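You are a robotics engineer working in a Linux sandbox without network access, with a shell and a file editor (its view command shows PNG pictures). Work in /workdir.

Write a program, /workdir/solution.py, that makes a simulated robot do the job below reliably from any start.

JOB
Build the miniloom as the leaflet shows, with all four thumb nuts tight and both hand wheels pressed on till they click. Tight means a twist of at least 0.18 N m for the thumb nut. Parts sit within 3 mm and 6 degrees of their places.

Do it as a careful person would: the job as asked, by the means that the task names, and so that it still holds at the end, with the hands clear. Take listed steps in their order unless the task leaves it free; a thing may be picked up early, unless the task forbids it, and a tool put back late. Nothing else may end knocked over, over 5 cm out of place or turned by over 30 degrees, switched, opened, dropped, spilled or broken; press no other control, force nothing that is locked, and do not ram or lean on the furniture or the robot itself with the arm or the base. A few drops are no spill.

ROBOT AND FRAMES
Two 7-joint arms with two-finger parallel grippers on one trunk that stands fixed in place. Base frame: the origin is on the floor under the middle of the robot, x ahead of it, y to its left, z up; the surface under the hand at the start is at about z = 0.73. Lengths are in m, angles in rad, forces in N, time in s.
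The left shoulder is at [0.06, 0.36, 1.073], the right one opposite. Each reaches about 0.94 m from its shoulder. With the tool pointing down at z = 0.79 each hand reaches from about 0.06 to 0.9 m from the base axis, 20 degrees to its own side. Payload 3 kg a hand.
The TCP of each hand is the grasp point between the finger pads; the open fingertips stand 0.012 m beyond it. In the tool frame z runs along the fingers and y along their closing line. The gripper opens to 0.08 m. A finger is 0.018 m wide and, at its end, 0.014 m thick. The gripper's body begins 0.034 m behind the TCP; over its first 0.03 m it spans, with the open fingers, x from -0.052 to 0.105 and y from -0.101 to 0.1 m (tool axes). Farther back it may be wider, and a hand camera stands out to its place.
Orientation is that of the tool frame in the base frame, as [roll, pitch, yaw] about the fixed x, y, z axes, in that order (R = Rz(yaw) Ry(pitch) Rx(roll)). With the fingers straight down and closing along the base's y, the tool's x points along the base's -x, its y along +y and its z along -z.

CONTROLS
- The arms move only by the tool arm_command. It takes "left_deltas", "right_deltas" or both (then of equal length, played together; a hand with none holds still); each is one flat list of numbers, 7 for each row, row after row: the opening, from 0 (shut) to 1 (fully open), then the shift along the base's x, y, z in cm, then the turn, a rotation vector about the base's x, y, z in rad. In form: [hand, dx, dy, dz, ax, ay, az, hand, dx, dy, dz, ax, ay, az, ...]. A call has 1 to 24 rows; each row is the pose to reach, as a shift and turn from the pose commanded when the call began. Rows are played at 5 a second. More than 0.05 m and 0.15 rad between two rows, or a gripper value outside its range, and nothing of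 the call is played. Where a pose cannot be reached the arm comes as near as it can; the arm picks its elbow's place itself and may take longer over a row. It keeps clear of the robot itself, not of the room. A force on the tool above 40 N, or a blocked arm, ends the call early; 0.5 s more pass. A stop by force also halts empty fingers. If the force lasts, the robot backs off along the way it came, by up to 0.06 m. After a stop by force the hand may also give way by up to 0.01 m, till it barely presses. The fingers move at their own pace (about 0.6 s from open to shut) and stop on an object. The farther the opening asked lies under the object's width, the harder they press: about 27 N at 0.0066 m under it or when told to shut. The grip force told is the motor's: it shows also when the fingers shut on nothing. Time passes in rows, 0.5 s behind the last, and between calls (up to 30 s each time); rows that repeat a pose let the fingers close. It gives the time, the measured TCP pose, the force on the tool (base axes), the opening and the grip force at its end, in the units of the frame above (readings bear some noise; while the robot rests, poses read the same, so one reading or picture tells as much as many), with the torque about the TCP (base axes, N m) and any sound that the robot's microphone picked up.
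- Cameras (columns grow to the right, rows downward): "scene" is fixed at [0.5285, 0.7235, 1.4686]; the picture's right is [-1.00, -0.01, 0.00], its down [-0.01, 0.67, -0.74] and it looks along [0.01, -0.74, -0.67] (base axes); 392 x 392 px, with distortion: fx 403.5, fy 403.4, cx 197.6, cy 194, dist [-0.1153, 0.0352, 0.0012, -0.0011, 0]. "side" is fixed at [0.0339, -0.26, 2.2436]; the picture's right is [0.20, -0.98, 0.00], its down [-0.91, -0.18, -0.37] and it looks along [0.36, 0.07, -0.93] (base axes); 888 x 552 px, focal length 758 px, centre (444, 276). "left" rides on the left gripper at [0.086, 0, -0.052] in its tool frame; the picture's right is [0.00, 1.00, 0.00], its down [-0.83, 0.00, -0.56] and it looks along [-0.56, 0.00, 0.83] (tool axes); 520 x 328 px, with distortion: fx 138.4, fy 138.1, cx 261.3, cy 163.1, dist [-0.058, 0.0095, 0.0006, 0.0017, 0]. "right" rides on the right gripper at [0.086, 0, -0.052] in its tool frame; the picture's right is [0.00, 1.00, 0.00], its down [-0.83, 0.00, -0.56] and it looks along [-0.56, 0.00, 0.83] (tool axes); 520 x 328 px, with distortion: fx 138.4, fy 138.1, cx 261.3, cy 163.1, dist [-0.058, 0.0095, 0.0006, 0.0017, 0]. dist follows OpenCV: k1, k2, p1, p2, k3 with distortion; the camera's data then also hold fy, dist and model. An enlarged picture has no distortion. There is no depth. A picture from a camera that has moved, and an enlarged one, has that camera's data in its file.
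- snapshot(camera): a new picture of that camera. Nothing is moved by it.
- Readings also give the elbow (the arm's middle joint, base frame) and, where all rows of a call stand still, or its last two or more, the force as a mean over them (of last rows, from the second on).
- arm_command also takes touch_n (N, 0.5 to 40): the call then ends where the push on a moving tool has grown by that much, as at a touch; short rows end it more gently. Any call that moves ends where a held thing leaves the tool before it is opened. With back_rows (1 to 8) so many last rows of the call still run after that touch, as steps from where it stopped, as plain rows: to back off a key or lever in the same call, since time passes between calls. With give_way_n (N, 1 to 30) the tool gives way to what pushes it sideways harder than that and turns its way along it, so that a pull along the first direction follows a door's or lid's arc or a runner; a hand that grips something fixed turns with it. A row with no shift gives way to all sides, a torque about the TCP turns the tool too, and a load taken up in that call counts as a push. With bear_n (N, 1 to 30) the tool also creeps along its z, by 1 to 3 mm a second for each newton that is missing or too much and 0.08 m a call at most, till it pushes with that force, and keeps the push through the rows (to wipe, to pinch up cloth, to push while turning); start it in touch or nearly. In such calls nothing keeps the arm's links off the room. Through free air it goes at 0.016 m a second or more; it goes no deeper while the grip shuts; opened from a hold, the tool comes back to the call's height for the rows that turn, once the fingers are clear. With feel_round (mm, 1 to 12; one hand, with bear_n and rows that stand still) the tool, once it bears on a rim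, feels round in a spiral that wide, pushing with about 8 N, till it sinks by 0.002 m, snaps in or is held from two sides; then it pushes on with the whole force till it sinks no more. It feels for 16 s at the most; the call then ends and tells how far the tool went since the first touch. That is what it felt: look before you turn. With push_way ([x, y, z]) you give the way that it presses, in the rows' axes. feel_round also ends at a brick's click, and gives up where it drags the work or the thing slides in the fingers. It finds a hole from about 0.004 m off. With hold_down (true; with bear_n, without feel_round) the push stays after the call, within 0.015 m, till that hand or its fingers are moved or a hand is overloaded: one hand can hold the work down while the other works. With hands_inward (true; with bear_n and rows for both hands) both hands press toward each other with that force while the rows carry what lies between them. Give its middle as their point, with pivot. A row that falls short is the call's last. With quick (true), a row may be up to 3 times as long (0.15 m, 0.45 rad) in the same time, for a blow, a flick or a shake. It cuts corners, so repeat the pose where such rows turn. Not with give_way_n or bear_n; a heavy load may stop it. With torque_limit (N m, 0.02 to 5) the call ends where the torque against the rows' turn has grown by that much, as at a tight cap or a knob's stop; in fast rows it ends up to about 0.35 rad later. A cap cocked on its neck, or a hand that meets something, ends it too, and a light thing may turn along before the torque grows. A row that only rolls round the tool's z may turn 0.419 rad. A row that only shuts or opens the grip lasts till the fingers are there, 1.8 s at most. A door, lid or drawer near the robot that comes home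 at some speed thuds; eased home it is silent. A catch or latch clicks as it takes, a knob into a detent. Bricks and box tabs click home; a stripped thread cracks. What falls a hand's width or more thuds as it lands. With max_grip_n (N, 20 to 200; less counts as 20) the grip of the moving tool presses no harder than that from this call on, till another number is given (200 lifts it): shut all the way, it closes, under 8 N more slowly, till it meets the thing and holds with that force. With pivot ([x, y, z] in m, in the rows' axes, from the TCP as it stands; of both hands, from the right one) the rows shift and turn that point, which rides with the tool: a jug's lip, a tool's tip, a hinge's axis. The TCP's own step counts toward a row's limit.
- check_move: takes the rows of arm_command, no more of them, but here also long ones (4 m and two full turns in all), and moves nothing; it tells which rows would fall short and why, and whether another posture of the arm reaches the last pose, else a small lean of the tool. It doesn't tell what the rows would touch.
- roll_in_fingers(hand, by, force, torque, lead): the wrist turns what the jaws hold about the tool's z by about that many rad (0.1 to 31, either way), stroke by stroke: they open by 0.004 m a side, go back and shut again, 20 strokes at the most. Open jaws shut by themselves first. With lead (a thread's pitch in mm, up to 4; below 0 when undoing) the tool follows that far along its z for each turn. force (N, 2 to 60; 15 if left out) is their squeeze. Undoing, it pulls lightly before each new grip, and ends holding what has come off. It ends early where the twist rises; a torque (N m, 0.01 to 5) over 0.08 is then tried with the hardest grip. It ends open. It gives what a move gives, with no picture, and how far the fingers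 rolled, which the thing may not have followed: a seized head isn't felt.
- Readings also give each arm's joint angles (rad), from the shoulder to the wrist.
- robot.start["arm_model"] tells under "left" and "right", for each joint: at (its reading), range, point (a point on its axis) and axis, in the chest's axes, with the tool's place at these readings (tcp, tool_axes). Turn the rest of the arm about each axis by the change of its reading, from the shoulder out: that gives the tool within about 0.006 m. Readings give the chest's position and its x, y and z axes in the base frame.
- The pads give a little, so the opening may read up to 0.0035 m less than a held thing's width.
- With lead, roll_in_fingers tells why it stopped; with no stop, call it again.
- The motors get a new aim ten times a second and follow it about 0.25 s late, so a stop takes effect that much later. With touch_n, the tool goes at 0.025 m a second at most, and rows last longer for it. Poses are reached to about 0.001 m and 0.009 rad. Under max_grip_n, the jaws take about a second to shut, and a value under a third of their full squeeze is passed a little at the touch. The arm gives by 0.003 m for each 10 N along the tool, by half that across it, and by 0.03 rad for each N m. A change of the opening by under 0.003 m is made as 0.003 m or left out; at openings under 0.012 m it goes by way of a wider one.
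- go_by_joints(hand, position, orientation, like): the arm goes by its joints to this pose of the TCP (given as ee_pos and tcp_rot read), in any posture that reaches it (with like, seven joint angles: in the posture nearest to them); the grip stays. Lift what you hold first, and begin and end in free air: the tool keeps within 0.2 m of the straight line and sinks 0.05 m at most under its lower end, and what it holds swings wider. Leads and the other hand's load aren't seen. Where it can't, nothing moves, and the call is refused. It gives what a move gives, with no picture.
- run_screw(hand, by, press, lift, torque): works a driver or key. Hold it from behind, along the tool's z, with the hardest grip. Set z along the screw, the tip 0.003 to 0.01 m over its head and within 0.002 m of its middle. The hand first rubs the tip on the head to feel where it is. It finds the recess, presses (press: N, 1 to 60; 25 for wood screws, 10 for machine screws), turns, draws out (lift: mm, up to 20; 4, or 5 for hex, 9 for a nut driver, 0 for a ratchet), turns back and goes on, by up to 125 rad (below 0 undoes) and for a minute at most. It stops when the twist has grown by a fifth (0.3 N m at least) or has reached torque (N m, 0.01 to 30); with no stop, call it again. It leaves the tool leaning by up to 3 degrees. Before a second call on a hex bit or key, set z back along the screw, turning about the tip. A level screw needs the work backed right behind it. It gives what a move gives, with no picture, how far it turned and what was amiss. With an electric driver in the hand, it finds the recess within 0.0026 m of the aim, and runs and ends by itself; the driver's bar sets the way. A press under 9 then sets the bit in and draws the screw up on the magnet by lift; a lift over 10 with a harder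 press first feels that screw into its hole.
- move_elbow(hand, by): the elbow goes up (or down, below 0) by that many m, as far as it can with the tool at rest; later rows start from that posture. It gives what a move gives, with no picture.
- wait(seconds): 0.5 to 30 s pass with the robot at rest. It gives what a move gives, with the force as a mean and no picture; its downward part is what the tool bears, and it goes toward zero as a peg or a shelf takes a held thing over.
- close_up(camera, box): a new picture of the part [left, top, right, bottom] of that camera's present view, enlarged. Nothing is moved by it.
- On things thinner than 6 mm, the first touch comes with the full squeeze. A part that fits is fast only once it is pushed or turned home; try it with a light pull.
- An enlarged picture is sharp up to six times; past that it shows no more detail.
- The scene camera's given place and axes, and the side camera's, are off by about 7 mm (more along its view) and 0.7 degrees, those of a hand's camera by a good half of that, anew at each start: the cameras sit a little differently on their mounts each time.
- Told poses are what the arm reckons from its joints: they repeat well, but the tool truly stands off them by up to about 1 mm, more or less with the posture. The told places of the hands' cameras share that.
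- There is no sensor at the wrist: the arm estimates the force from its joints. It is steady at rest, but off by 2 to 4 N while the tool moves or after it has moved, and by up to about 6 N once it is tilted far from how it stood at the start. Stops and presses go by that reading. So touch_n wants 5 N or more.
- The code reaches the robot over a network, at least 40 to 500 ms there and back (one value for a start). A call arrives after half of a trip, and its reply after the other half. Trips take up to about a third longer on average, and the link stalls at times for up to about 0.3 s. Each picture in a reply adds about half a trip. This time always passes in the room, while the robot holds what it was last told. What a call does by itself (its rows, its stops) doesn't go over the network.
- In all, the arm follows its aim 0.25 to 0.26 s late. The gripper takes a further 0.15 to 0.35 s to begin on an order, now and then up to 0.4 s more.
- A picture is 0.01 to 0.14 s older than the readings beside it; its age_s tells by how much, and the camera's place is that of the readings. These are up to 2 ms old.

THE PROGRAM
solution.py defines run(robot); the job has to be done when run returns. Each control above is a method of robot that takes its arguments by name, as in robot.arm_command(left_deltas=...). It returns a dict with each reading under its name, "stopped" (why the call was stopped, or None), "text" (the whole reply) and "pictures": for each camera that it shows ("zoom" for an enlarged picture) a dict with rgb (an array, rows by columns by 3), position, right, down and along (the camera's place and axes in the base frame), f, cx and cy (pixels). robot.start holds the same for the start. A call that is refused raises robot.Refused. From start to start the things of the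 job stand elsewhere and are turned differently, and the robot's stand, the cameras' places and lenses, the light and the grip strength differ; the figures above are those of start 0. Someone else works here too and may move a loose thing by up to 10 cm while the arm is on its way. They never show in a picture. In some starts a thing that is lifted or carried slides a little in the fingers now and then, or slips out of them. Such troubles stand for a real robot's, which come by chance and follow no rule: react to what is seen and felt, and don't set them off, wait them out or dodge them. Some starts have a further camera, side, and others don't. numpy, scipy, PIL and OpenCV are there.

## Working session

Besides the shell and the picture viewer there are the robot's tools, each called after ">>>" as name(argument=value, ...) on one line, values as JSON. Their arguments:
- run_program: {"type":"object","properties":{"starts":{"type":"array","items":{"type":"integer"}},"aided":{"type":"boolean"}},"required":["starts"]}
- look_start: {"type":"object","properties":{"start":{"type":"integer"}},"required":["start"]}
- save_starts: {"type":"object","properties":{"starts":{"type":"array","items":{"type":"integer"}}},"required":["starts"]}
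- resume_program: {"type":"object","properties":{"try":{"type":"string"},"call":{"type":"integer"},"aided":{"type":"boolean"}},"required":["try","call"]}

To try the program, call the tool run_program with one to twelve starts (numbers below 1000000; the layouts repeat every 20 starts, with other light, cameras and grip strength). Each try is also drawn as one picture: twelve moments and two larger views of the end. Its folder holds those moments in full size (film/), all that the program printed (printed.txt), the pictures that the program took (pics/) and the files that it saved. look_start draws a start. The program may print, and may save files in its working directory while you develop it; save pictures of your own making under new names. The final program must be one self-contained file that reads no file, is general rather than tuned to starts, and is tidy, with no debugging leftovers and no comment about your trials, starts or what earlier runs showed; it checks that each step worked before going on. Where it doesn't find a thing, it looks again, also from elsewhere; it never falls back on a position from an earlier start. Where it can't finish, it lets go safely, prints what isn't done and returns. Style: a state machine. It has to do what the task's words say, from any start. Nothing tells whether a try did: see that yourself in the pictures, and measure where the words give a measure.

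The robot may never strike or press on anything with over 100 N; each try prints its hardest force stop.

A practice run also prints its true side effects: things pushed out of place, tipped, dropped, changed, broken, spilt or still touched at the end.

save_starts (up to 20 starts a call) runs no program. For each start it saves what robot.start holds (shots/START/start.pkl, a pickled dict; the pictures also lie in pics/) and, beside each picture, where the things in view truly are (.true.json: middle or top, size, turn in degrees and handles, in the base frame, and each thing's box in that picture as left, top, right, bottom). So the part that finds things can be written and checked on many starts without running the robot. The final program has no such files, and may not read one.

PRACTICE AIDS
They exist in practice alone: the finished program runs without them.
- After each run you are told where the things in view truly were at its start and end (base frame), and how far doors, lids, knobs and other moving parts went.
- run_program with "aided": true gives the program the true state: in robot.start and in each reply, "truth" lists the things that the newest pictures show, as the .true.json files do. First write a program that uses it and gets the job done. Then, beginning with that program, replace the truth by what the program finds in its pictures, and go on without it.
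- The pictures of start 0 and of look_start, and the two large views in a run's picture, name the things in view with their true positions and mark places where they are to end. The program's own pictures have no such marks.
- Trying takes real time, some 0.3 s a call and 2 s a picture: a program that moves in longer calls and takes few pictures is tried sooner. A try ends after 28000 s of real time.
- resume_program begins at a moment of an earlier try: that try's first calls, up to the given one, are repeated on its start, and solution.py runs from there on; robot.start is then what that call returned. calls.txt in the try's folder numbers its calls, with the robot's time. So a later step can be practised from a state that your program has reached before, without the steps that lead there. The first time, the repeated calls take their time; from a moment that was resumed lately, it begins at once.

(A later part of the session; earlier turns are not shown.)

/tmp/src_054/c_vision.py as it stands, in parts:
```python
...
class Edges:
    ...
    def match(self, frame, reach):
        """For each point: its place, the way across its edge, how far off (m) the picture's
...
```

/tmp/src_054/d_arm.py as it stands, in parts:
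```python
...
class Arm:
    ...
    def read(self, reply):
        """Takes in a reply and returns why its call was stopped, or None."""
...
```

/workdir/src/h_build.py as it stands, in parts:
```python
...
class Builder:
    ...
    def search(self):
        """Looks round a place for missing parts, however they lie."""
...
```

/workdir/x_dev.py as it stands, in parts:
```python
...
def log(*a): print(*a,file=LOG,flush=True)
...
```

```bash
cd /workdir && grep -n "limit at 40" runs/054_start487/log.txt | cut -c1-150; grep -n -B3 -A3 "limit at 40" runs/054_start487/log.txt | cut -c1-170 | head -30; sed -n 780,792p runs/054_start487/calls.txt | cut -c1-200; echo; sed -n 778,792p runs/055_start487/calls.txt | cut -c1-200; cat src/d_arm.py
```

```text
551:   stop: stopped in row 5 (right hand): the force on the tool passed its limit at 40 N (the readings are from after the
548-   MISSING ['heddle'] 1
549-826 t1648 r2468 plan 
550-826 t1648 r2468 search 
551:   stop: stopped in row 5 (right hand): the force on the tool passed its limit at 40 N (the readings are from after the
552-   MISSING ['heddle'] 0
553-832 t1678 r2482 recover  q [-0.6, 0.1, -0.1, 2.1, 0.1, 0.8, -0.7]
554-832 t1678 r2482 unbend 
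780 1559.3 s arm_command
781 1560.8 s go_by_joints
782 1561.9 s arm_command
783 1562.1 s close_up
784 1567.5 s arm_command
785 1570.8 s arm_command
786 1572.5 s move_elbow
787 1572.7 s close_up
788 1575.6 s arm_command
789 1575.7 s close_up
790 1578.8 s arm_command
791 1580.1 s go_by_joints
792 1580.3 s close_up

778 1555.1 s check_move
779 1555.3 s check_move
780 1559.2 s arm_command
781 1560.8 s go_by_joints
782 1561.9 s arm_command
783 1562.1 s close_up
784 1567.5 s arm_command
785 1567.7 s close_up
786 1573.2 s arm_command
787 1575.1 s move_elbow
788 1579.4 s arm_command
789 1582.5 s arm_command
790 1585.6 s arm_command
791 1587.0 s go_by_joints
792 1587.1 s close_up


# ---------------------------------------------------------------- the arms

SHOULDERS = {'left': np.array([0.06, 0.36, 1.073]), 'right': np.array([0.06, -0.36, 1.073])}
SIDES = {'left': 1, 'right': -1}
PARKED = {'left': pose((0.32, 0.70, 1.12), DOWN), 'right': pose((0.42, -0.56, 1.14), DOWN)}
WRIST_MIDDLE, WRIST_SWING = -0.785, 2.7
FLANGE = 0.207


def reach_margin(hand, tool):
    """How far (m) a tool pose lies inside the arm's reach; the wrist's roll counts 0.1 m a radian."""
    out = (tool[:3, 3] - FLANGE * tool[:3, 2] - SHOULDERS[hand]) @ tool[:3, :3]
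    span = np.hypot(out[2], np.hypot(out[0], out[1]) - 0.088)
    roll = wrap(SIDES[hand] * np.arctan2(-out[1], -out[0]) - WRIST_MIDDLE)
    return min(0.71 - span, 0.5 * (span - 0.215), 0.1 * (WRIST_SWING - abs(roll)))


def wrist_margin(hand, tool):
    """About how far (rad) the wrist could still bend back at a tool pose."""
    out = (tool[:3, 3] - FLANGE * tool[:3, 2] - SHOULDERS[hand]) @ tool[:3, :3]
    across = np.hypot(out[0], out[1]) - 0.088
    span = np.hypot(out[2], across)
    return np.arctan2(across, out[2]) - np.arccos(min((0.0476 + span ** 2) / (0.786 * span), 1)) + 0.364


def eased(hand, tool):
    """The tool pose, or one a little farther out if it is too near to the shoulder."""
    away = unit((carry(tool, -FLANGE * Z) - SHOULDERS[hand]) * (1, 1, 0))
    return shifted(tool, away * max((0, 0.015, 0.03), key=lambda far: min(
        reach_margin(hand, shifted(tool, far * away)), 0) - 0.1 * far))


def lean_and_yaw(hand, tool):
    """Splits a tool pose into a lean and a yaw, the yaw counted the way the wrist can go."""
    along = tool[:3, 2]
    lean = unit(np.cross(-Z, along)) * np.arccos(np.clip(-along[2], -1, 1))
    level = turn(-lean) @ tool[:3, :3] @ DOWN
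    out = tool[:3, 3] - FLANGE * along - SHOULDERS[hand]
    middle = np.arctan2(out[1], out[0]) + SIDES[hand] * WRIST_MIDDLE
    return lean, middle + wrap(np.arctan2(level[1, 0], level[0, 0]) - middle)


def between(hand, first, second, stride, swing=0.13):
    """Poses from the first (left out) to the second in even steps."""
    (lean0, yaw0), (lean1, yaw1) = lean_and_yaw(hand, first), lean_and_yaw(hand, second)
    if abs(wrap(yaw1 - yaw0)) < 0.1 and length(second[:2, 3] - first[:2, 3]) < 0.05:
        yaw1 = yaw0 + wrap(yaw1 - yaw0)
    shift = second[:3, 3] - first[:3, 3]
    count = int(np.ceil(max(length(shift) / stride, np.hypot(length(lean1 - lean0), yaw1 - yaw0) / swing, 1e-3)))
    return [pose(first[:3, 3] + share * shift,
                 turn(lean0 + share * (lean1 - lean0)) @ turn(Z * (yaw0 + share * (yaw1 - yaw0))) @ DOWN)
            for share in np.arange(1, count + 1) / count]


def through(hand, corners, stride, swing=0.13, dwell=0):
    """Even steps through the corners (the first left out), repeating each corner `dwell` times."""
    return [step for first, second in zip(corners, corners[1:])
            for step in between(hand, first, second, stride, swing) + [second] * dwell]


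class Arm:
    """One arm with its gripper and camera. Moves count from the measured pose, which evens out sag."""

    def __init__(self, robot, hand):
        self.robot, self.hand = robot, hand
        self.opening, self.mount, self.sounds = FULL_OPENING, np.eye(4), ''
        self.read(robot.start)
        self.lens = View(robot.start['pictures'][hand])
        self.lens_tool = self.pose

    def read(self, reply):
        """Takes in a reply and returns why its call was stopped, or None."""
        self.sounds += ' '.join(line for line in reply['text'].splitlines() if line.startswith('heard'))
        self.joints = np.array(reply[self.hand + '_joint angles'])
        self.roll = SIDES[self.hand] * (WRIST_MIDDLE - self.joints[6])
        self.pose = pose(reply[self.hand + '_ee_pos'],
                         Rotation.from_euler('xyz', reply[self.hand + '_tcp_rot']).as_matrix())
        self.width = reply[self.hand + '_grip_width']
        self.force, self.torque = (np.array(reply[self.hand + name]) for name in ('_force', '_wrist_torque'))
        return reply.get('stopped')

    def rows(self, origin, poses):
        rows, last = [], np.zeros(3)
        for step in (step_between(origin, target) for target in poses):
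            last = min((step[3:] + whole * 2 * np.pi * unit(step[3:]) for whole in (0, -1, 1)),
                       key=lambda rotation: length(rotation - last))
            rows += [self.opening / FULL_OPENING, *(100 * step[:3]), *last]
        return {self.hand + '_deltas': [float(value) for value in rows]}

    def play(self, poses, **options):
        """Runs through the poses and returns why it stopped short, or None."""
        origin = self.pose
        for first in range(0, len(poses), 22):
            batch = poses[first:first + 22]
            stopped = self.read(self.robot.arm_command(**self.rows(origin, batch), **options))
            origin = batch[-1]
            if stopped:
                return stopped
            if length(step_between(origin, self.pose) * (1, 1, 1, 0.2, 0.2, 0.2)) > 0.025:
                return 'the arm fell short'
        return None

    def move(self, *corners, stride=0.04, **options):
        return self.play(through(self.hand, [self.pose, *corners], stride, dwell=1), **options)

    def twist(self, angle, sink=0.0, swing=0.41, **options):
        """Lowers the upright tool by `sink`, then turns it clockwise as seen from above."""
        steps = np.linspace(0, -angle, int(abs(angle) / swing) + 2)
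        return self.play([nudged(self.pose, np.r_[-sink * Z, step * Z]) for step in steps], **options)

    @property
    def elbow_out(self):
        return abs(np.sin(self.joints[1]) * np.sin(self.joints[2])) > 0.35

    def raise_elbow(self):
        """Brings the elbow back up if it has swung out to the side."""
        if self.elbow_out:
            with contextlib.suppress(self.robot.Refused):
                self.read(self.robot.move_elbow(hand=self.hand, by=0.4))

    def straighten(self):
        """In free air: untwists the shoulder and the upper arm."""
        self.raise_elbow()
        if abs(self.joints[2]) > 0.4:
            out, like = carry(self.pose, -FLANGE * Z) - SHOULDERS[self.hand], self.joints.copy()
            like[[0, 1, 2, 4]] = -SIDES[self.hand] * np.arctan2(out[1], out[0]), like[1] * np.cos(like[2]), 0, 0
            with contextlib.suppress(self.robot.Refused):
                self.read(self.robot.go_by_joints(
                    hand=self.hand, position=self.pose[:3, 3].tolist(), like=like.tolist(),
                    orientation=Rotation.from_matrix(self.pose[:3, :3]).as_euler('xyz').tolist()))

    def can_follow(self, corners):
        steps = through(self.hand, [self.pose, *corners], 1.0, 1.2)
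        try:
            return 'fall short' not in self.robot.check_move(**self.rows(self.pose, steps[:24]))['text']
        except self.robot.Refused:
            return False

    def grip(self, opening):
        self.opening = min(opening, FULL_OPENING)
        self.play([self.pose] * 4)

    def holds(self, width, or_less=False):
        """Whether the shut fingers stand as far apart as on a thing that many mm wide."""
        return (3 if or_less else width - 4.5) < self.width / MM < width + 2.5 + 3 * or_less

    def window(self, points):
        """The part of the camera's picture that shows the points."""
        pixels = self.lens.project(carry(self.lens_tool @ inverse(self.pose), points))[0]
        size = np.array(self.lens.rgb.shape[1::-1])
        low = np.clip(pixels.min(0) - 12, 0, size - 70)
        return np.r_[low, np.clip(pixels.max(0) + 12, low + 70, size)]

    def look(self, window):
        picture = self.robot.close_up(camera=self.hand, box=[int(value) for value in window])['pictures']['zoom']
        return View(picture, self.mount, [(fingers(round(self.width / MM)), self.pose), (PALM_BODY, self.pose)])
```

```bash
cd /workdir && grep -n "stop:" runs/054_start487/log.txt | grep -v "changed by as much\|sank and\|torque" | cut -c1-190; grep -n "stops so far" runs/054_start487/log.txt | cut -c1-150; cat runs/054_start487/printed.txt; sed -n 1,60p runs/054_start487/log.txt | cut -c1-160 | grep -n -i "stop\|recover"
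```

```text
21:   stop: stopped in row 3 (right hand): the force on the tool passed its limit at 44 N (the readings are from after the
207:   stop: stopped in row 9 (right hand): the held thing left the tool; the commanded pose is now the measured one
551:   stop: stopped in row 5 (right hand): the force on the tool passed its limit at 40 N (the readings are from after the
22:   feel: the right tool went since the first touch: [-0.0019, -0.0008, -0.0046] | stops so far: 1, the hardest at 44 N | stopped in row 3 (right ha
436:   feel: the right tool went since the first touch: [-0.0005, -0.0003, -0.0001] | stops so far: 1, the hardest at 44 N | stopped in row 3 (right h
sight: stopped in row 9 (right hand): the held thing left the tool; the commanded pose is now the measured one
search: stopped in row 5 (right hand): the force on the tool passed its limit at 40 N (the readings are from after the stop); the commanded pose is now the measured one
not fitted: wheel, block, block, heddle
19:   stop: stopped in row 6 (right hand): the force on the tool changed by as much as was asked; the commanded pose now l
21:   stop: stopped in row 3 (right hand): the force on the tool passed its limit at 44 N (the readings are from after the
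22:   feel: the right tool went since the first touch: [-0.0019, -0.0008, -0.0046] | stops so far: 1, the hardest at 44 N | stopped in row 3 (right hand): the forc
31:   stop: stopped in row 9 (right hand): the force on the tool changed by as much as was asked; the commanded pose now l
```

```bash
cd /workdir && grep -n "heddle" runs/054_start442/log.txt | cut -c1-200 | head -60; cat runs/054_start442/printed.txt
```

```text
97:149 t341 r292 approach == right heddle mid -25 pitch 0 cost 0.6 from [25.0, -403.0, 65.0] to [105.0, -403.0, 65.0] ASIDE
99:   locate heddle [0.94, 1.0, 0.85] [0.7, 0.3, 0.0, -0.0, 0.0, 0.6]
104:   locate heddle [0.72, 0.94, 0.84] [0.4, 0.1, 0.0, -0.0, 0.0, 1.9]
671:988 t2349 r3208 approach == right heddle mid -25 pitch 0 cost 0.6 from [105.0, -403.0, 65.0] to [-1.0, 5.0, 132.0] 
674:   locate heddle [0.73, 0.95, 0.85] [0.6, -0.1, 0.1, -0.0, 0.0, 1.0]
683:   cand heddle False [0.9, 0.92, 0.88] [612.0, -538.0, 815.0] [0.0, -0.0, 1.0]
686:1008 t2392 r3231 approach == right heddle mid -45 pitch 0 cost 1.0 from [107.0, -403.0, 65.0] to [-1.0, 5.0, 132.0] 
688:   locate heddle [0.72, 0.93, 0.83] [0.0, -0.2, 0.0, -0.0, 0.0, -1.6]
713:   locate heddle [0.31, 0.49, 0.14] [-0.2, 0.5, 0.0, -0.0, -0.0, 2.5]
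716:   locate heddle [0.39, 0.44, 0.3] [-0.3, -0.5, 0.0, -0.0, 0.0, 3.8]
721:   cand heddle False [0.48, 0.87, 0.66] [604.0, -168.0, 968.0] [-0.99, 0.09, 0.06]
723:   MISSING ['heddle'] 1
727:   cand heddle False [0.44, 0.51, 0.29] [504.0, -132.0, 800.0] [0.0, 0.0, -1.0]
728:   cand heddle False [0.41, 0.54, 0.03] [494.0, -85.0, 895.0] [0.98, -0.19, 0.01]
729:   cand heddle False [0.44, 0.4, 0.74] [282.0, -425.0, 730.0] [0.0, 0.0, -1.0]
730:   cand heddle False [0.49, 0.58, 0.53] [293.0, -384.0, 756.0] [-0.25, -0.42, -0.87]
731:   cand heddle False [0.44, 0.51, 0.29] [504.0, -132.0, 800.0] [0.0, 0.0, -1.0]
732:   cand heddle False [0.41, 0.54, 0.03] [494.0, -85.0, 895.0] [0.98, -0.19, 0.01]
733:   cand heddle False [0.44, 0.4, 0.74] [282.0, -425.0, 730.0] [0.0, 0.0, -1.0]
734:   cand heddle False [0.49, 0.58, 0.53] [293.0, -384.0, 756.0] [-0.25, -0.42, -0.87]
735:   cand heddle True [0.41, 0.47, 0.29] [504.0, -130.0, 882.0] [-0.0, 0.0, 1.0]
736:   cand heddle True [0.41, 0.34, 0.74] [282.0, -397.0, 812.0] [-0.0, 0.0, 1.0]
737:   cand heddle True [0.41, 0.47, 0.29] [504.0, -130.0, 882.0] [-0.0, 0.0, 1.0]
738:   cand heddle True [0.41, 0.34, 0.74] [282.0, -397.0, 812.0] [-0.0, 0.0, 1.0]
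739:   MISSING ['heddle'] 1
743:   cand heddle False [0.42, 0.56, 0.06] [508.0, -126.0, 799.0] [-0.0, 0.0, -1.0]
744:   cand heddle False [0.41, 0.43, 0.73] [281.0, -617.0, 832.0] [1.0, -0.0, -0.0]
745:   cand heddle False [0.6, 0.64, 0.63] [469.0, -79.0, 879.0] [-0.06, 0.55, 0.83]
746:   cand heddle False [0.42, 0.56, 0.06] [508.0, -126.0, 799.0] [-0.0, 0.0, -1.0]
747:   cand heddle False [0.41, 0.43, 0.73] [281.0, -617.0, 832.0] [1.0, -0.0, -0.0]
748:   cand heddle False [0.6, 0.64, 0.63] [469.0, -79.0, 879.0] [-0.06, 0.55, 0.83]
749:   cand heddle True [0.48, 0.62, 0.36] [282.0, -37.0, 812.0] [-0.0, 0.0, 1.0]
750:   cand heddle True [0.48, 0.62, 0.36] [282.0, -37.0, 812.0] [-0.0, 0.0, 1.0]
751:   MISSING ['heddle'] 2
755:   cand heddle False [0.41, 0.5, 0.25] [503.0, -128.0, 882.0] [0.0, 0.0, 1.0]
756:   cand heddle False [0.57, 0.59, 0.61] [506.0, -99.0, 913.0] [0.99, 0.03, 0.1]
757:   cand heddle False [0.41, 0.5, 0.25] [503.0, -128.0, 882.0] [0.0, 0.0, 1.0]
758:   cand heddle False [0.57, 0.59, 0.61] [506.0, -99.0, 913.0] [0.99, 0.03, 0.1]
759:   cand heddle True [0.41, 0.5, 0.25] [503.0, -128.0, 882.0] [0.0, 0.0, 1.0]
760:   cand heddle True [0.54, 0.59, 0.64] [281.0, 241.0, 812.0] [0.0, 0.0, 1.0]
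761:   cand heddle True [0.41, 0.5, 0.25] [503.0, -128.0, 882.0] [0.0, 0.0, 1.0]
762:   cand heddle True [0.54, 0.59, 0.64] [281.0, 241.0, 812.0] [0.0, 0.0, 1.0]
763:   MISSING ['heddle'] 2
766:   cand heddle False [0.5, 0.63, 0.16] [507.0, -130.0, 799.0] [0.0, -0.0, -1.0]
767:   cand heddle False [0.75, 0.78, 0.86] [646.0, -150.0, 784.0] [0.04, 1.0, -0.05]
768:   cand heddle False [0.51, 0.44, 0.77] [637.0, -156.0, 759.0] [0.04, 0.95, -0.3]
769:   cand heddle False [0.5, 0.63, 0.16] [507.0, -130.0, 799.0] [0.0, -0.0, -1.0]
770:   cand heddle False [0.75, 0.78, 0.86] [646.0, -150.0, 784.0] [0.04, 1.0, -0.05]
1156:   cand heddle False [0.9, 0.95, 0.75] [576.0, -107.0, 824.0] [0.12, 0.99, 0.11]
1165:1389 t3557 r5875 approach == left heddle mid -93 pitch -2 cost 6.8 from [71.0, 27.0, 74.0] to [38.0, 329.0, -7.0] ASIDE
1167:   locate heddle [0.85, 0.88, 0.81] [0.0, -0.9, 0.0, 0.0, 0.0, 0.7]
1176:   cand heddle False [0.85, 0.83, 0.93] [543.0, 195.0, 734.0] [-0.0, 1.0, -0.0]
1229:1489 t3815 r6108 approach == left heddle mid -94 pitch 0 cost 7.4 from [38.0, 329.0, -16.0] to [-111.0, 114.0, 326.0] HANDOVER
1231:   locate heddle [0.79, 0.82, 0.93] [0.9, 0.0, 0.0, -0.0, -0.0, 0.1]
1258:   locate heddle [0.75, 0.87, 0.7] [0.4, 0.7, 0.0, -0.0, -0.0, -1.9]
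grasp: the nut is not in the fingers
sight: stopped in row 3 (right hand): the held thing left the tool; the commanded pose is now the measured one
carry: stopped in row 22 (left hand): the held thing left the tool; the commanded pose is now the measured one
insert: the nut does not take the thread
sight: stopped in row 9 (right hand): the held thing left the tool; the commanded pose is now the measured one
lift: stopped in row 6 (right hand): the held thing left the tool; the commanded pose is now the measured one
check: the block is not where it was put
check: the heddle is not where it was put
retry: the block does not go in
retry: the block does not go in
retry: the block does not go in
retry: the block does not go in
retry: the block has turned too far in the fingers
check: the block is not where it was put
lay_down: the heddle had to be laid down
lay_down: the block had to be laid down
The miniloom is built.
```

```bash
cd /workdir && sed -n 1,26p runs/054_start487/log.txt | cut -c1-330; echo ...; sed -n 671,720p runs/054_start442/log.txt | cut -c1-230
```

```text
0 t0 r0 find_plate 
4 t8 r6 calibrate 
31 t57 r42 survey 
   MISSING [] 0
56 t98 r122 plan 
56 t98 r130 approach == right frame mid 20 pitch 0 cost 0.5 from [25.0, -180.0, -4.0] to [0.0, -90.0, 0.0] 
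60 t118 r139 inspect  q [0.3, -0.1, 0.1, 2.8, 0.0, 0.4, -2.8]
   locate frame [0.78, 0.91, 0.39] [0.8, -0.1, 0.1, -0.0, 0.0, 0.6]
61 t118 r141 grasp 
64 t126 r145 lift 
65 t128 r147 carry 
65 t128 r147 sight short 16.7 err [25.6, -90.2, 0.0, -1.6, 4.0, -2.5] F [0.0, 0.2, -2.9] w 15.9
   held [0.99, 0.96] 142 [-0.0, -0.2, -0.1, -0.0, -0.6, -1.0]
   loom [0.99, 0.93] 351 [0.7, -0.0, 0.6, 0.3, -0.7, 0.5]
68 t132 r152 align short 34.6 err [-0.2, 40.8, 0.0, -4.9, 0.3, -3.5] F [0.5, -1.2, -1.6] w 15.9
   held [0.99, 0.97] 141 [-0.3, -0.2, 0.2, -0.1, -3.0, 0.4]
   loom [0.99, 0.97] 410 [0.6, 0.3, 0.3, 0.6, -1.0, -0.4]
71 t137 r157 insert short 15.8 err [-0.3, 0.4, -0.0, -2.3, -0.3, 4.9] F [-0.5, -1.2, -1.7] w 15.9 q [0.4, 0.1, 0.2, 2.7, -0.1, 0.3, -2.4]
   stop: stopped in row 6 (right hand): the force on the tool changed by as much as was asked; the commanded pose now l
      at [0.6, 0.3, 11.1]
   stop: stopped in row 3 (right hand): the force on the tool passed its limit at 44 N (the readings are from after the
   feel: the right tool went since the first touch: [-0.0019, -0.0008, -0.0046] | stops so far: 1, the hardest at 44 N | stopped in row 3 (right hand): the force on the tool passed its limit at 44 N (the readings are from after the stop); the commanded pose is now the measured one
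      at [-1.8, -0.6, -4.5]
73 t154 r180 retry short -4.5 err [-1.8, -0.6, -0.0, 0.9, -5.3, 42.9] F [-1.1, 0.8, 1.7] w 15.9
   held [1.0, 0.96] 128 [-1.9, 0.4, -5.0, 2.2, -19.9, 1.3]
   loom [1.0, 0.98] 209 [-6.9, 1.5, -0.0, 0.2, -1.2, 38.9]
...
988 t2349 r3208 approach == right heddle mid -25 pitch 0 cost 0.6 from [105.0, -403.0, 65.0] to [-1.0, 5.0, 132.0] 
   reach: left hand out of reach, approached as far as the arm can: row 1
993 t2362 r3213 inspect  q [-0.1, 0.3, -0.3, 2.2, 0.1, 0.6, -0.4]
   locate heddle [0.73, 0.95, 0.85] [0.6, -0.1, 0.1, -0.0, 0.0, 1.0]
994 t2362 r3214 grasp 
997 t2370 r3218 lift 
   stop: stopped in row 6 (right hand): the held thing left the tool; the commanded pose is now the measured one
      at [81.4, -383.4, -46.7]
998 t2373 r3220 recover  q [-0.1, 0.4, -0.2, 2.2, 0.2, 0.5, -0.5]
1000 t2377 r3221 unbend 
1000 t2377 r3221 plan 
1000 t2377 r3221 search 
   cand heddle False [0.9, 0.92, 0.88] [612.0, -538.0, 815.0] [0.0, -0.0, 1.0]
   MISSING [] 0
1008 t2392 r3231 plan 
1008 t2392 r3231 approach == right heddle mid -45 pitch 0 cost 1.0 from [107.0, -403.0, 65.0] to [-1.0, 5.0, 132.0] 
1012 t2402 r3235 inspect  q [-0.3, 0.3, -0.1, 2.3, 0.0, 0.6, -0.4]
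   locate heddle [0.72, 0.93, 0.83] [0.0, -0.2, 0.0, -0.0, 0.0, -1.6]
1013 t2402 r3236 grasp 
1016 t2411 r3240 lift 
1017 t2413 r3242 carry 
1017 t2413 r3242 sight short -47.2 err [62.2, -363.1, 0.0, -3.8, 2.6, -1589.6] F [0.1, 0.3, -2.4] w 7.4
   held [0.72, 0.4] 124 [-0.4, 0.1, -0.2, 0.2, 1.7, 0.4]
   loom [0.82, 0.76] 442 [-0.2, 5.6, -0.7, 0.5, -1.8, 16.2]
1020 t2420 r3251 align short 101.3 err [-1.0, -0.7, 0.0, -0.1, -1.0, -0.8] F [-0.4, 0.0, -2.1] w 7.4
   held [0.83, 0.81] 126 [2.4, 0.8, 3.1, 24.8, 76.7, -15.3]
   loom [0.85, 0.77] 918 [-0.3, 5.8, -0.8, 0.8, -1.9, 16.8]
   held [0.65, 0.64] 185 [18.5, 0.5, 1.8, 18.4, 57.6, -12.5]
   loom [0.86, 0.78] 1381 [-0.3, 5.8, -0.9, 0.9, -1.8, 16.9]
   held [0.68, 0.65] 135 [0.1, -0.4, -1.6, 1.5, -54.7, -4.5]
   loom [0.88, 0.81] 1882 [-0.3, 5.8, -0.8, 1.1, -2.0, 16.8]
1027 t2437 r3268 insert short 80.3 err [0.4, -0.1, 0.0, 3.4, -1.8, -6.0] F [-0.4, 0.4, -2.3] w 7.4 q [0.2, -0.0, 0.2, 2.4, 0.1, 0.8, -1.2]
1029 t2444 r3289 align short 20.5 err [-0.7, 0.8, 0.0, 9.5, 3.1, 3.5] F [0.2, -1.0, 0.5] w 7.7
   loom [0.89, 0.83] 2325 [-0.3, 5.8, -0.7, 1.4, -2.2, 16.7]
1032 t2448 r3308 insert short 16.4 err [0.3, -0.1, 0.0, -3.0, -4.4, -4.1] F [0.6, -0.9, -0.4] w 7.7 q [0.2, 0.1, 0.2, 2.4, 0.1, 0.6, -1.2]
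1033 t2452 r3320 release short -2.8 err [0.3, -0.1, 0.0, -8.9, -2.3, -3.9] F [-0.5, 0.8, 1.7] w 7.7
1035 t2456 r3325 centre 
   loom [0.86, 0.79] 551 [-0.3, 5.6, -0.6, 0.4, -1.7, 16.4]
1036 t2456 r3326 check 
   loom [0.85, 0.78] 554 [-0.2, 5.6, -0.6, 0.4, -1.6, 16.4]
   locate block [0.66, 0.93, 0.12] [-0.1, 0.0, -0.0, 0.0, 0.0, 4.9]
   locate block [-0.09, 0.08, -0.51] [-0.0, 0.5, 0.0, -0.0, -0.0, 31.7]
   locate heddle [0.31, 0.49, 0.14] [-0.2, 0.5, 0.0, -0.0, -0.0, 2.5]
   loom [0.81, 0.8] 1988 [0.1, 5.4, -0.6, 1.2, -0.8, 16.3]
   locate block [0.26, 0.48, -0.28] [1.1, -0.7, -0.0, 0.0, 0.0, -37.2]
   locate heddle [0.39, 0.44, 0.3] [-0.3, -0.5, 0.0, -0.0, 0.0, 3.8]
1045 t2476 r3339 unbend 
1045 t2476 r3339 plan 
1045 t2476 r3339 search 
   loom [0.82, 0.8] 1756 [0.1, 5.0, -0.1, 0.9, -2.4, 16.5]
```

```bash
cd /workdir && ls runs/054_start442/o10[1-3]*; python3 - <<'E'
import cv2,glob,numpy as np
fs=sorted(glob.glob('runs/054_start442/o102*loom.jpg'))
print(fs)
ims=[cv2.imread(f)[:,-780:] for f in fs[:4]]
cv2.imwrite('pics/a.jpg',np.vstack([np.hstack(ims[:2]),np.hstack(ims[2:4])]))
E
cat > /tmp/ha.py <<'E'
import glob,re
for f in sorted(glob.glob('/workdir/runs/*/log.txt')):
    L=open(f).read().split('\n'); kind=None
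    for i,l in enumerate(L):
        m=re.search(r'approach == \w+ (\w+) mid (-?\d+)',l)
        if m: kind=m.group(1); mid=m.group(2)
        if re.match(r'\d+ t\d+ r\d+ align',l):
            H=[]; j=i+1
            while j<len(L) and L[j].startswith('   '):
                if 'held' in L[j][:8]: H.append(L[j][8:])
                j+=1
            if len(H)>=3 or len(H)>=2 and kind=='heddle': print(f.split('/')[-2],l.split()[0],kind,mid,*H,sep=' | ')
E
python3 /tmp/ha.py | tail -40 | cut -c1-260
```

```text
runs/054_start442/o1013_heddle.jpg
runs/054_start442/o1020_loom.jpg
runs/054_start442/o1022_loom.jpg
runs/054_start442/o1024_loom.jpg
runs/054_start442/o1026_loom.jpg
runs/054_start442/o1031_loom.jpg
runs/054_start442/o1036_loom.jpg
runs/054_start442/o1037_block.jpg
runs/054_start442/o1037_heddle.jpg
runs/054_start442/o1037_loom.jpg
runs/054_start442/o103_stretcher.jpg
['runs/054_start442/o1020_loom.jpg', 'runs/054_start442/o1022_loom.jpg', 'runs/054_start442/o1024_loom.jpg', 'runs/054_start442/o1026_loom.jpg']
022_start28 | 379 | stretcher | -51 | [1.0, 0.88] 64 [-0.0, -0.3, -0.3, -0.1, 2.7, 0.1] | [1.0, 0.88] 67 [0.6, 0.3, -0.2, 0.1, 1.5, -0.8] | [1.0, 0.88] 63 [0.1, -0.1, -0.2, -0.0, 2.2, 0.2] | [1.0, 0.88] 75 [0.0, 0.1, -0.2, 0.1, 2.2, -0.4] | [1.0, 0.88] 63 [0.2
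022_start28 | 427 | beam | -10 | [0.93, 0.7] 115 [0.1, -0.1, 0.1, 0.0, -0.1, -0.8] | [0.94, 0.7] 139 [-0.1, 0.1, -0.1, -0.0, 5.9, -1.1] | [0.93, 0.75] 119 [0.2, -0.2, -0.0, 0.0, 3.7, -1.0] | [0.93, 0.67] 142 [-0.3, 0.3, -0.1, 0.0, 1.2, -0.0] | [0.93, 0.75] 119
022_start28 | 512 | keeper | -30 | [0.96, 0.82] 165 [0.0, 0.1, -0.0, -0.0, 0.3, -0.3] | [0.76, 0.54] 192 [0.4, 0.0, 0.3, -0.0, 22.9, -0.8] | [0.94, 0.84] 167 [-0.2, 0.0, 0.5, -0.0, 27.7, 2.1] | [0.96, 0.96] 205 [-0.2, -0.1, 0.1, 0.1, 3.6, 0.1] | [0.98, 0.97] 1
022_start28 | 587 | rail | -12 | [0.95, 0.91] 143 [-0.2, 0.0, 0.2, 0.0, 0.6, -0.2] | [0.97, 0.96] 167 [0.1, 0.4, -0.1, -0.0, -8.7, -1.5] | [0.88, 0.86] 136 [-0.1, -0.3, -0.1, 0.1, 0.8, -0.6] | [0.96, 0.87] 164 [-0.2, -0.3, -0.1, 0.1, 27.3, 3.5] | [0.97, 0.92] 
029_start61 | 232 | keeper | -30 | [0.91, 0.59] 149 [1.0, 0.1, 0.0, -0.1, 3.0, 1.2] | [0.96, 0.95] 142 [0.1, -0.4, -0.1, 0.1, 2.6, 0.2] | [0.97, 0.96] 138 [0.9, 0.1, -2.2, 0.0, 7.4, -0.8]
029_start67 | 241 | keeper | -30 | [0.94, 0.93] 153 [-1.1, 0.0, 1.1, 0.5, 75.2, -2.0] | [0.97, 0.96] 166 [-0.0, -0.1, 2.7, 0.0, 70.4, 0.7] | [0.99, 0.97] 170 [0.1, -0.4, 2.3, 0.2, 71.3, 3.1]
029_start67 | 255 | keeper | -30 | [0.92, 0.91] 191 [0.9, 0.1, 1.8, 0.1, 72.8, 1.3] | [0.94, 0.93] 185 [0.4, -0.1, 2.6, -0.1, 90.6, -1.4] | [0.94, 0.84] 161 [8.2, 0.1, -2.5, -0.6, 86.5, -1.8]
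029_start77 | 788 | heddle | -25 | [0.87, 0.66] 127 [-0.1, -0.1, 0.1, 1.0, -3.2, -0.1] | [0.98, 0.72] 101 [2.7, 0.3, -4.9, 0.5, -191.0, 1.8] | [0.96, 0.64] 98 [3.0, -0.1, -3.6, -1.1, -197.6, -0.4]
029_start77 | 863 | heddle | -45 | [0.99, 0.83] 76 [0.5, 0.1, -0.1, -0.2, -1.8, -0.8] | [0.99, 0.83] 86 [-0.3, 0.1, -0.2, -0.1, -0.7, -3.1] | [0.99, 0.83] 86 [0.3, 0.1, -0.1, -0.2, -2.4, -1.0]
029_start78 | 837 | heddle | -25 | [0.98, 0.72] 85 [-0.0, -0.4, 0.2, -0.2, -5.1, -0.7] | [0.98, 0.72] 89 [-0.2, 0.0, 0.1, -0.2, -5.4, 0.6]
029_start83 | 223 | keeper | -30 | [0.95, 0.94] 233 [0.3, -0.0, 2.2, 0.1, 69.4, 1.9] | [0.93, 0.88] 244 [0.7, 0.6, 2.4, -0.2, 89.8, -0.9] | [0.97, 0.96] 207 [1.6, -0.3, 4.0, 0.1, 115.5, -0.2]
029_start83 | 234 | keeper | -30 | [0.98, 0.98] 178 [0.4, -0.1, 0.3, 0.4, -0.5, 1.0] | [0.99, 0.98] 182 [-0.0, 0.3, 0.3, 0.0, 7.2, 1.0] | [0.98, 0.98] 178 [0.1, 0.0, 0.1, 0.1, 1.6, 0.3]
033_start111 | 859 | heddle | -25 | [0.89, 0.84] 137 [18.1, 0.3, 1.5, 7.5, -124.6, -7.1] | [0.91, 0.5] 135 [6.5, 0.4, -0.6, -4.7, -12.5, -2.0] | [0.83, 0.5] 136 [-0.7, -0.9, 2.5, 3.2, 28.9, 6.1]
034_start123 | 751 | wheel | 4 | [0.7, 0.54] 99 [5.2, 0.1, -0.1, 0.2, 154.9, -0.3] | [0.55, 0.5] 92 [-5.3, -0.2, -3.6, -0.0, -36.5, -0.1] | [0.76, 0.6] 88 [-6.2, 0.1, 10.0, -0.2, -45.2, 0.5]
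034_start143 | 973 | nut | 0 | [0.94, 0.89] 56 [0.2, 0.3, -0.4, -0.2, -0.3, 0.0] | [0.94, 0.88] 60 [0.4, -0.0, -0.0, -0.0, 1.2, -0.0] | [0.93, 0.85] 60 [0.2, -0.1, -0.1, -0.0, 1.2, -0.0]
034_start147 | 909 | heddle | -25 | [0.8, 0.75] 122 [2.1, 0.5, -3.4, 1.3, -37.2, -1.7] | [0.87, 0.83] 111 [-0.7, 0.3, -3.1, 3.9, -84.0, -15.1] | [0.82, 0.79] 107 [0.6, -1.5, 5.5, 3.8, -62.2, 8.7]
035_start123 | 807 | heddle | -25 | [1.0, 0.73] 106 [0.3, -0.1, -1.0, -0.7, -37.5, -4.8] | [1.0, 0.71] 97 [0.3, 0.1, 0.1, 0.0, -2.0, 1.8]
036_start140 | 769 | heddle | -25 | [0.99, 0.83] 126 [1.5, -0.3, -4.3, 3.6, -41.6, 7.1] | [0.94, 0.74] 125 [-0.7, -0.2, 0.0, -0.5, -0.0, -0.8]
043_start324 | 825 | heddle | -25 | [0.85, 0.83] 118 [-0.3, 0.9, 3.7, 2.7, -2.3, -2.6] | [0.79, 0.77] 118 [-0.1, 0.1, 0.0, 0.4, -1.3, 1.7]
043_start332 | 1020 | heddle | -25 | [0.93, 0.85] 122 [-0.2, -0.4, -0.2, -4.2, -50.0, -4.5] | [0.93, 0.86] 118 [-0.9, -0.2, -0.7, -3.5, -34.6, 2.3] | [0.89, 0.83] 115 [0.0, -0.8, 2.0, -1.9, -39.7, 6.5]
050_start478 | 782 | heddle | -25 | [0.75, 0.72] 116 [-0.7, -1.0, 3.8, -12.2, 20.9, 4.9] | [0.77, 0.74] 117 [-0.1, -0.0, -0.0, -0.3, -0.4, 0.0]
050_start479 | 817 | heddle | -25 | [0.97, 0.74] 103 [0.0, 0.1, -1.7, -8.9, -36.3, -2.7] | [0.98, 0.71] 80 [0.7, 0.0, -2.6, -0.1, -57.4, -3.4] | [0.99, 0.69] 73 [1.6, -0.1, -2.8, 0.1, -75.1, -2.3]
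054_start442 | 1020 | heddle | -45 | [0.83, 0.81] 126 [2.4, 0.8, 3.1, 24.8, 76.7, -15.3] | [0.65, 0.64] 185 [18.5, 0.5, 1.8, 18.4, 57.6, -12.5] | [0.68, 0.65] 135 [0.1, -0.4, -1.6, 1.5, -54.7, -4.5]
054_start493 | 744 | block | 7 | [0.87, 0.83] 96 [1.7, -0.4, -2.4, 0.2, 64.4, 0.3] | [0.84, 0.82] 79 [-1.5, 0.6, 2.3, -0.8, -60.3, 0.3] | [0.92, 0.86] 80 [-0.1, -0.4, -0.4, 0.3, -4.2, 0.0]
```

View /workdir/pics/a.jpg

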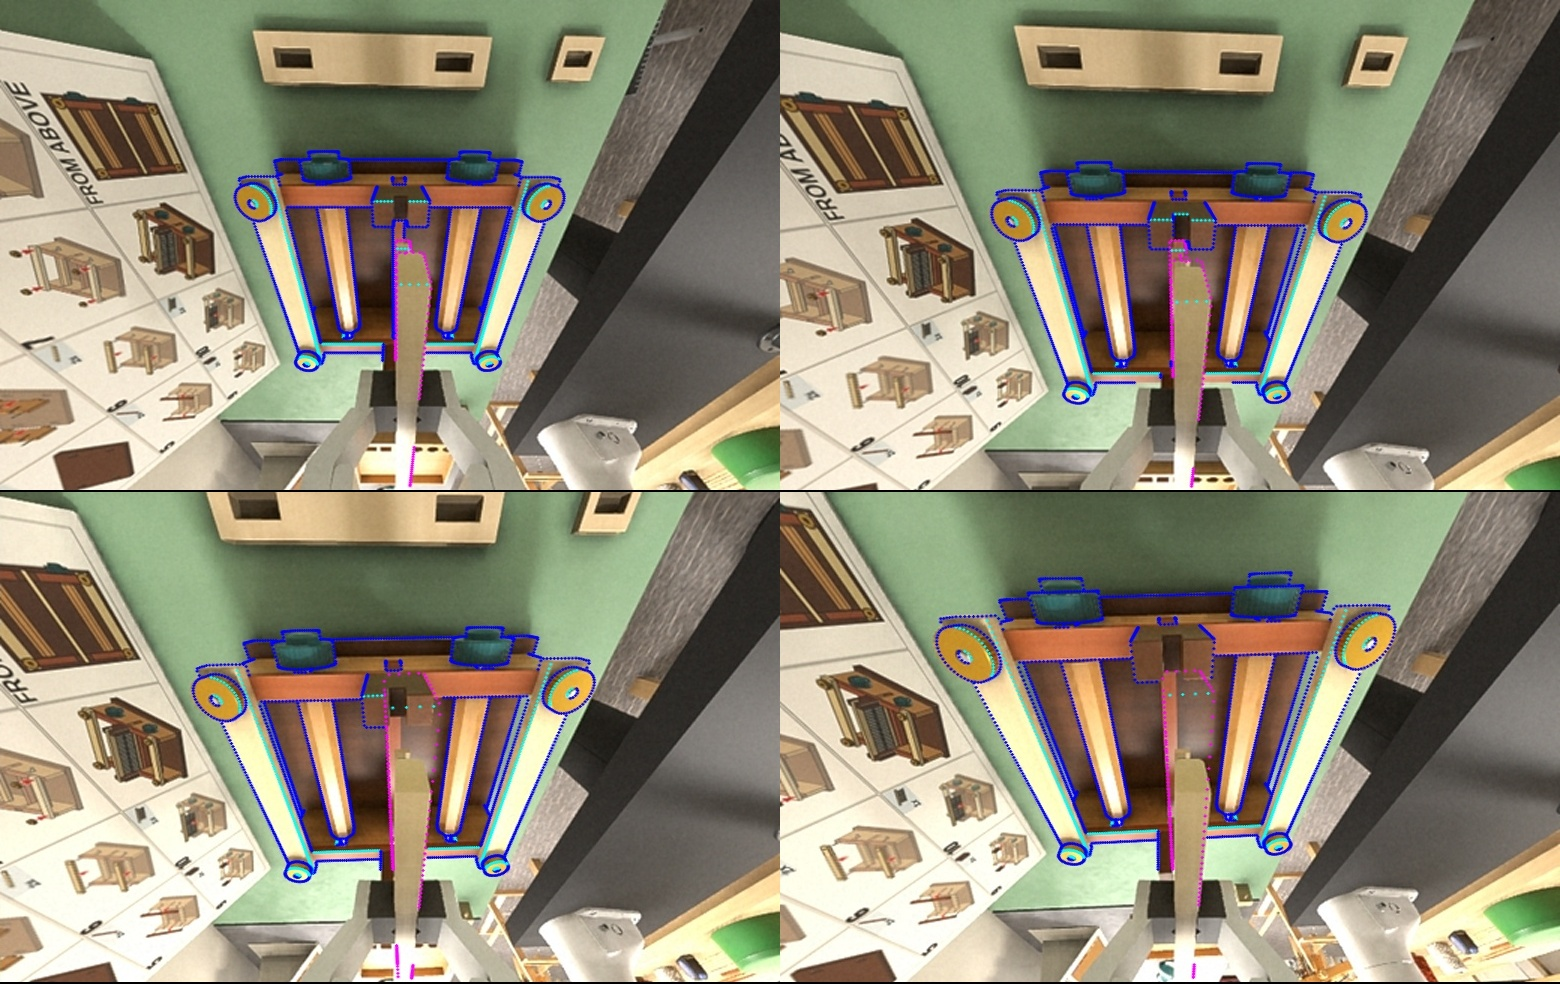

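```bash
cd /workdir && cat /tmp/hg.py; cat /tmp/hd.py; ls /tmp/hd.pkl; sed -n 95,201p src/c_vision.py; ls runs/*/pics -d | wc -l; ls -d runs/05*/pics | head -80 | tr '\n' ' '
```

```text
from plain import *
import pickle,sys
D=pickle.load(open('/tmp/hd.pkl','rb'))
g=[g for g in grasps('heddle') if abs(inverse(g.tool)[0,3]*1e3+25)<1 and abs(g.tool[2,0])<.01][0]; H0=inverse(g.tool)
print(np.round(g.tool*1e3))
full=SHAPES['heddle']
class P: kind='heddle'; shape=full
def show(H):
    d=step_between(H0,H)*1e3; t=(inverse(H)-g.tool)[:3,3]*1e3
    foot=(carry(H,np.array([0,0,-.082]))-carry(H0,np.array([0,0,-.082])))*1e3
    return '(tcp %.1f %.1f|r%.0f p%.0f|ft %.1f %.1f)'%(t[0],t[2],d[3],d[4],foot[0],foot[1])
for run,M,O,pics in D:
    if not pics: continue
    others=[Body(k,O@s) for k in SEATS if k!='heddle' for s in SEATS[k]]
    s=f'{run[:3]}_{run[9:]} y{(CAM@M)[1,3]*1e3:+.1f} n{len(pics)}'
    H=H0
    for c,f,z in pics[:3]:
        v=mk(f,M,7); H=fit_held(P,H,v.tool,[v],others).frame
        s+=' '+show(H)
    print(s,flush=True)
from plain import *
import pickle
out=[]
for d in sorted(sum((glob.glob(f'runs/{b}_start*') for b in ('034','036','043','045','046','047','050','053')),[])):
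    run=os.path.basename(d); R=raw_views(run)
    try:
        if os.path.exists(d+'/log.txt'):
            c=max(int(os.path.basename(f)[1:-4]) for f in glob.glob(d+'/s*.pkl')); B=state(run,c); M={h:a.mount for h,a in B.arms.items()}; O=B.bench.plate.frame
        else:
            _,M,bench,_=setup(run); O=bench.origin
    except Exception as e: print(run,'fail',e); continue
    pics=[]
    for c,f in R.items():
        j=json.load(open(f[:-3]+'json')); axes=np.array([j[n] for n in ('right','down','along')],float).T
        tool=pose(j['position'],Rotation.from_matrix(axes).as_matrix())@inverse(CAM); p=(tool[:3,3]-O[:3,3])*1e3
        if c>500 and abs(p[0])<22 and -50<p[1]<-0 and 120<p[2]<245 and tool[1,0]<-.95: pics.append((c,f,round(p[2])))
    out.append((run,M['right'],O,pics)); print(run,r1((CAM@M['right'])[1,3]*1e3),[(c,z) for c,f,z in pics][:9],flush=True)
pickle.dump(out,open('/tmp/hd.pkl','wb'))
/tmp/hd.pkl
        normal = along[:, ::-1] * (1, -1)
        scale = ((view.project(points + 1e-4 * across)[0] - pixels) * normal).sum(1) / 1e-4
        normal, scale = normal * np.sign(scale)[:, None], np.maximum(np.abs(scale), 1)
        span = np.clip(reach * scale, 2, 40)
        steps = np.arange(-np.ceil(span.max()) - 2, np.ceil(span.max()) + 3)
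        line = pixels[:, None] + steps[None, :, None] * normal[:, None]
        profile = sum(sample(view.contrast, line + side * along[:, None]) for side in (-1.0, 0.0, 1.0)) / 3
        slope = length(profile[:, 2:] - profile[:, :-2])
        slope /= profile[:, :, 0].mean(1, keepdims=True) + 40
        before, middle, after, steps = slope[:, :-2], slope[:, 1:-1], slope[:, 2:], steps[2:-2]
        peaks = (middle >= before) & (middle > after) & (np.abs(steps) <= span[:, None])
        best = np.argmax(peaks * np.sqrt(middle) * np.exp(-(steps / span[:, None]) ** 2), 1)
        pick = np.arange(len(best)), best
        bend = np.minimum(before[pick] + after[pick] - 2 * middle[pick], -1e-9)
        offset = steps[best] + np.clip(0.5 * (before[pick] - after[pick]) / bend, -0.5, 0.5)
        return points, across, offset / scale, 1 / scale, middle[pick] * peaks[pick]

    def equations(self, frame, reach, fine=False):
        """Points, ways across, misses and their weights. `fine` takes the shape's sizes to be exact."""
        points, across, miss, pixel, strength = self.match(frame, reach)
        trust = np.clip(strength / 0.1 - 0.2, 0, 1) * np.where(self.outline, 1, 0.3)
        doubt = np.hypot(0.3 * pixel, 0.04 * MM) if fine else np.hypot(pixel, 0.5 * MM)
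        return points, across, miss, trust / doubt ** 2


def robust_step(rows, miss, weight, scale, stiffness, strayed):
    """A least-squares step that sheds outliers; a prior pulls back what has strayed."""
    step = np.zeros(rows.shape[1])
    for width in (2 * scale, scale, scale, scale):
        share = weight / (1 + ((miss - rows @ step) / width) ** 2) ** 2
        weighted = rows * share[:, None]
        step = np.linalg.solve(weighted.T @ rows + np.diag(stiffness), weighted.T @ miss - stiffness * strayed)
    return step


class Fit:
    """The outcome of fitting shapes to pictures. `quality` is the share of their outline
    that the pictures confirm, `weakest` that share for the worst confirmed direction."""

    def __init__(self, frame, matches, slack):
        self.frame, self.quality, self.weakest, self.count = frame, 0.0, 0.0, 0
        if not matches:
            return
        _, across, miss, pixel, strength = (np.concatenate(column) for column in zip(*matches))
        self.count = len(miss)
        if self.count < 10:
            return
        good = np.clip(strength / 0.06 - 0.5, 0, 1) * np.exp(-(miss / (slack * MM + 0.6 * pixel)) ** 4)
        self.quality = good.mean()
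        bearing = (across @ frame[:3, :3]) ** 2
        self.weakest = ((good @ bearing + 0.3) / (bearing.sum(0) + 0.6)).min()

    @property
    def merit(self):
        return self.quality + self.weakest


def fit(members, frame, views, others, freedom, reaches, axes=np.eye(3), expected=None, slack=0.6, fine=False):
    """Fits rigidly joined (shape, place) members to the views, starting at `frame`.
    `freedom` is the spread allowed (3 x mm, 3 x degrees, along `axes`) about `expected`;
    `reaches` are the search widths (mm), round by round; `slack` (mm) is how far off an edge still counts."""
    expected = frame if expected is None else expected
    stiffness = 1 / np.r_[np.array(freedom[:3]) * MM, np.radians(freedom[3:])] ** 2
    both = np.kron(np.eye(2), axes)

    def gather():
        placed = [(shape, frame @ place) for shape, place in members]
        found = [(Edges(view, *placed[i], placed[:i] + placed[i + 1:] + list(others)), members[i][1])
                 for view in views for i in range(len(members))]
        return [(edges, place) for edges, place in found if len(edges.index)]

    seen, seen_at = gather(), frame
    for reach in reaches:
        if not seen:
            break
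        points, across, miss, weight = (np.concatenate(column) for column in zip(
            *[edges.equations(frame @ place, reach * MM, fine) for edges, place in seen]))
        rows = np.hstack([across, np.cross(points - frame[:3, 3], across)]) @ both
        step = robust_step(rows, miss, 0.3 * weight, max(0.4 * reach, 0.5) * MM, stiffness,
                           step_between(expected, frame) @ both)
        frame = nudged(frame, both @ step)
        if length(step_between(seen_at, frame) * (1, 1, 1, 0.05, 0.05, 0.05)) > 3 * MM:
            seen, seen_at = gather(), frame
    return Fit(frame, [[column[edges.outline] for column in edges.match(frame @ place, (1.4 + slack) * MM)]
                       for edges, place in seen], slack)


def fit_mount(views, plate):
    """Finds how a hand's camera truly sits, and the plate, from views with the hand turned and shifted.
    Returns how well the views agree with that, the mount and the plate."""
    mount, expected = np.eye(4), plate
    stiffness = 1 / np.array([0.02, 0.02, 1e-5, 1e-5, 1e-5, 0.1] + [0.004] * 3 + [0.007] * 3) ** 2
    for reach in np.geomspace(22, 1.5, 14):
        rows, misses, weights = [], [], []
        for view in views:
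            view.remount(mount)
            points, across, miss, weight = Edges(view, SHAPES['base'], plate, ()).equations(plate, reach * MM)
            told = view.told[:3, :3]
            rows.append(np.hstack([across, np.cross(points - plate[:3, 3], across),
                                   -across @ told, -np.cross(points - view.eye, across) @ told]))
            misses.append(miss)
            weights.append(weight)
        step = robust_step(np.vstack(rows), np.concatenate(misses), 0.1 * np.concatenate(weights),
                           0.5 * reach * MM, stiffness,
                           np.r_[step_between(expected, plate), step_between(np.eye(4), mount)])
        plate, mount = nudged(plate, step[:6]), nudged(mount, step[6:])
    return fit([(SHAPES['base'], ALONE)], plate, views, (), [1] * 6, ()).quality, mount, plate
53
runs/050_start460/pics runs/050_start463/pics runs/050_start467/pics runs/050_start470/pics runs/050_start471/pics runs/050_start472/pics runs/050_start474/pics runs/050_start475/pics runs/050_start476/pics runs/050_start477/pics runs/050_start478/pics runs/050_start479/pics runs/052_start463/pics runs/053_start480/pics runs/053_start481/pics runs/053_start482/pics runs/053_start483/pics runs/053_start484/pics runs/053_start485/pics runs/053_start486/pics runs/053_start487/pics runs/053_start488/pics runs/053_start489/pics runs/053_start490/pics runs/053_start491/pics runs/054_start442/pics runs/054_start450/pics runs/054_start451/pics runs/054_start463/pics runs/054_start478/pics runs/054_start479/pics runs/054_start480/pics runs/054_start485/pics runs/054_start487/pics runs/054_start492/pics runs/054_start493/pics runs/054_start494/pics runs/055_start487/pics 
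```

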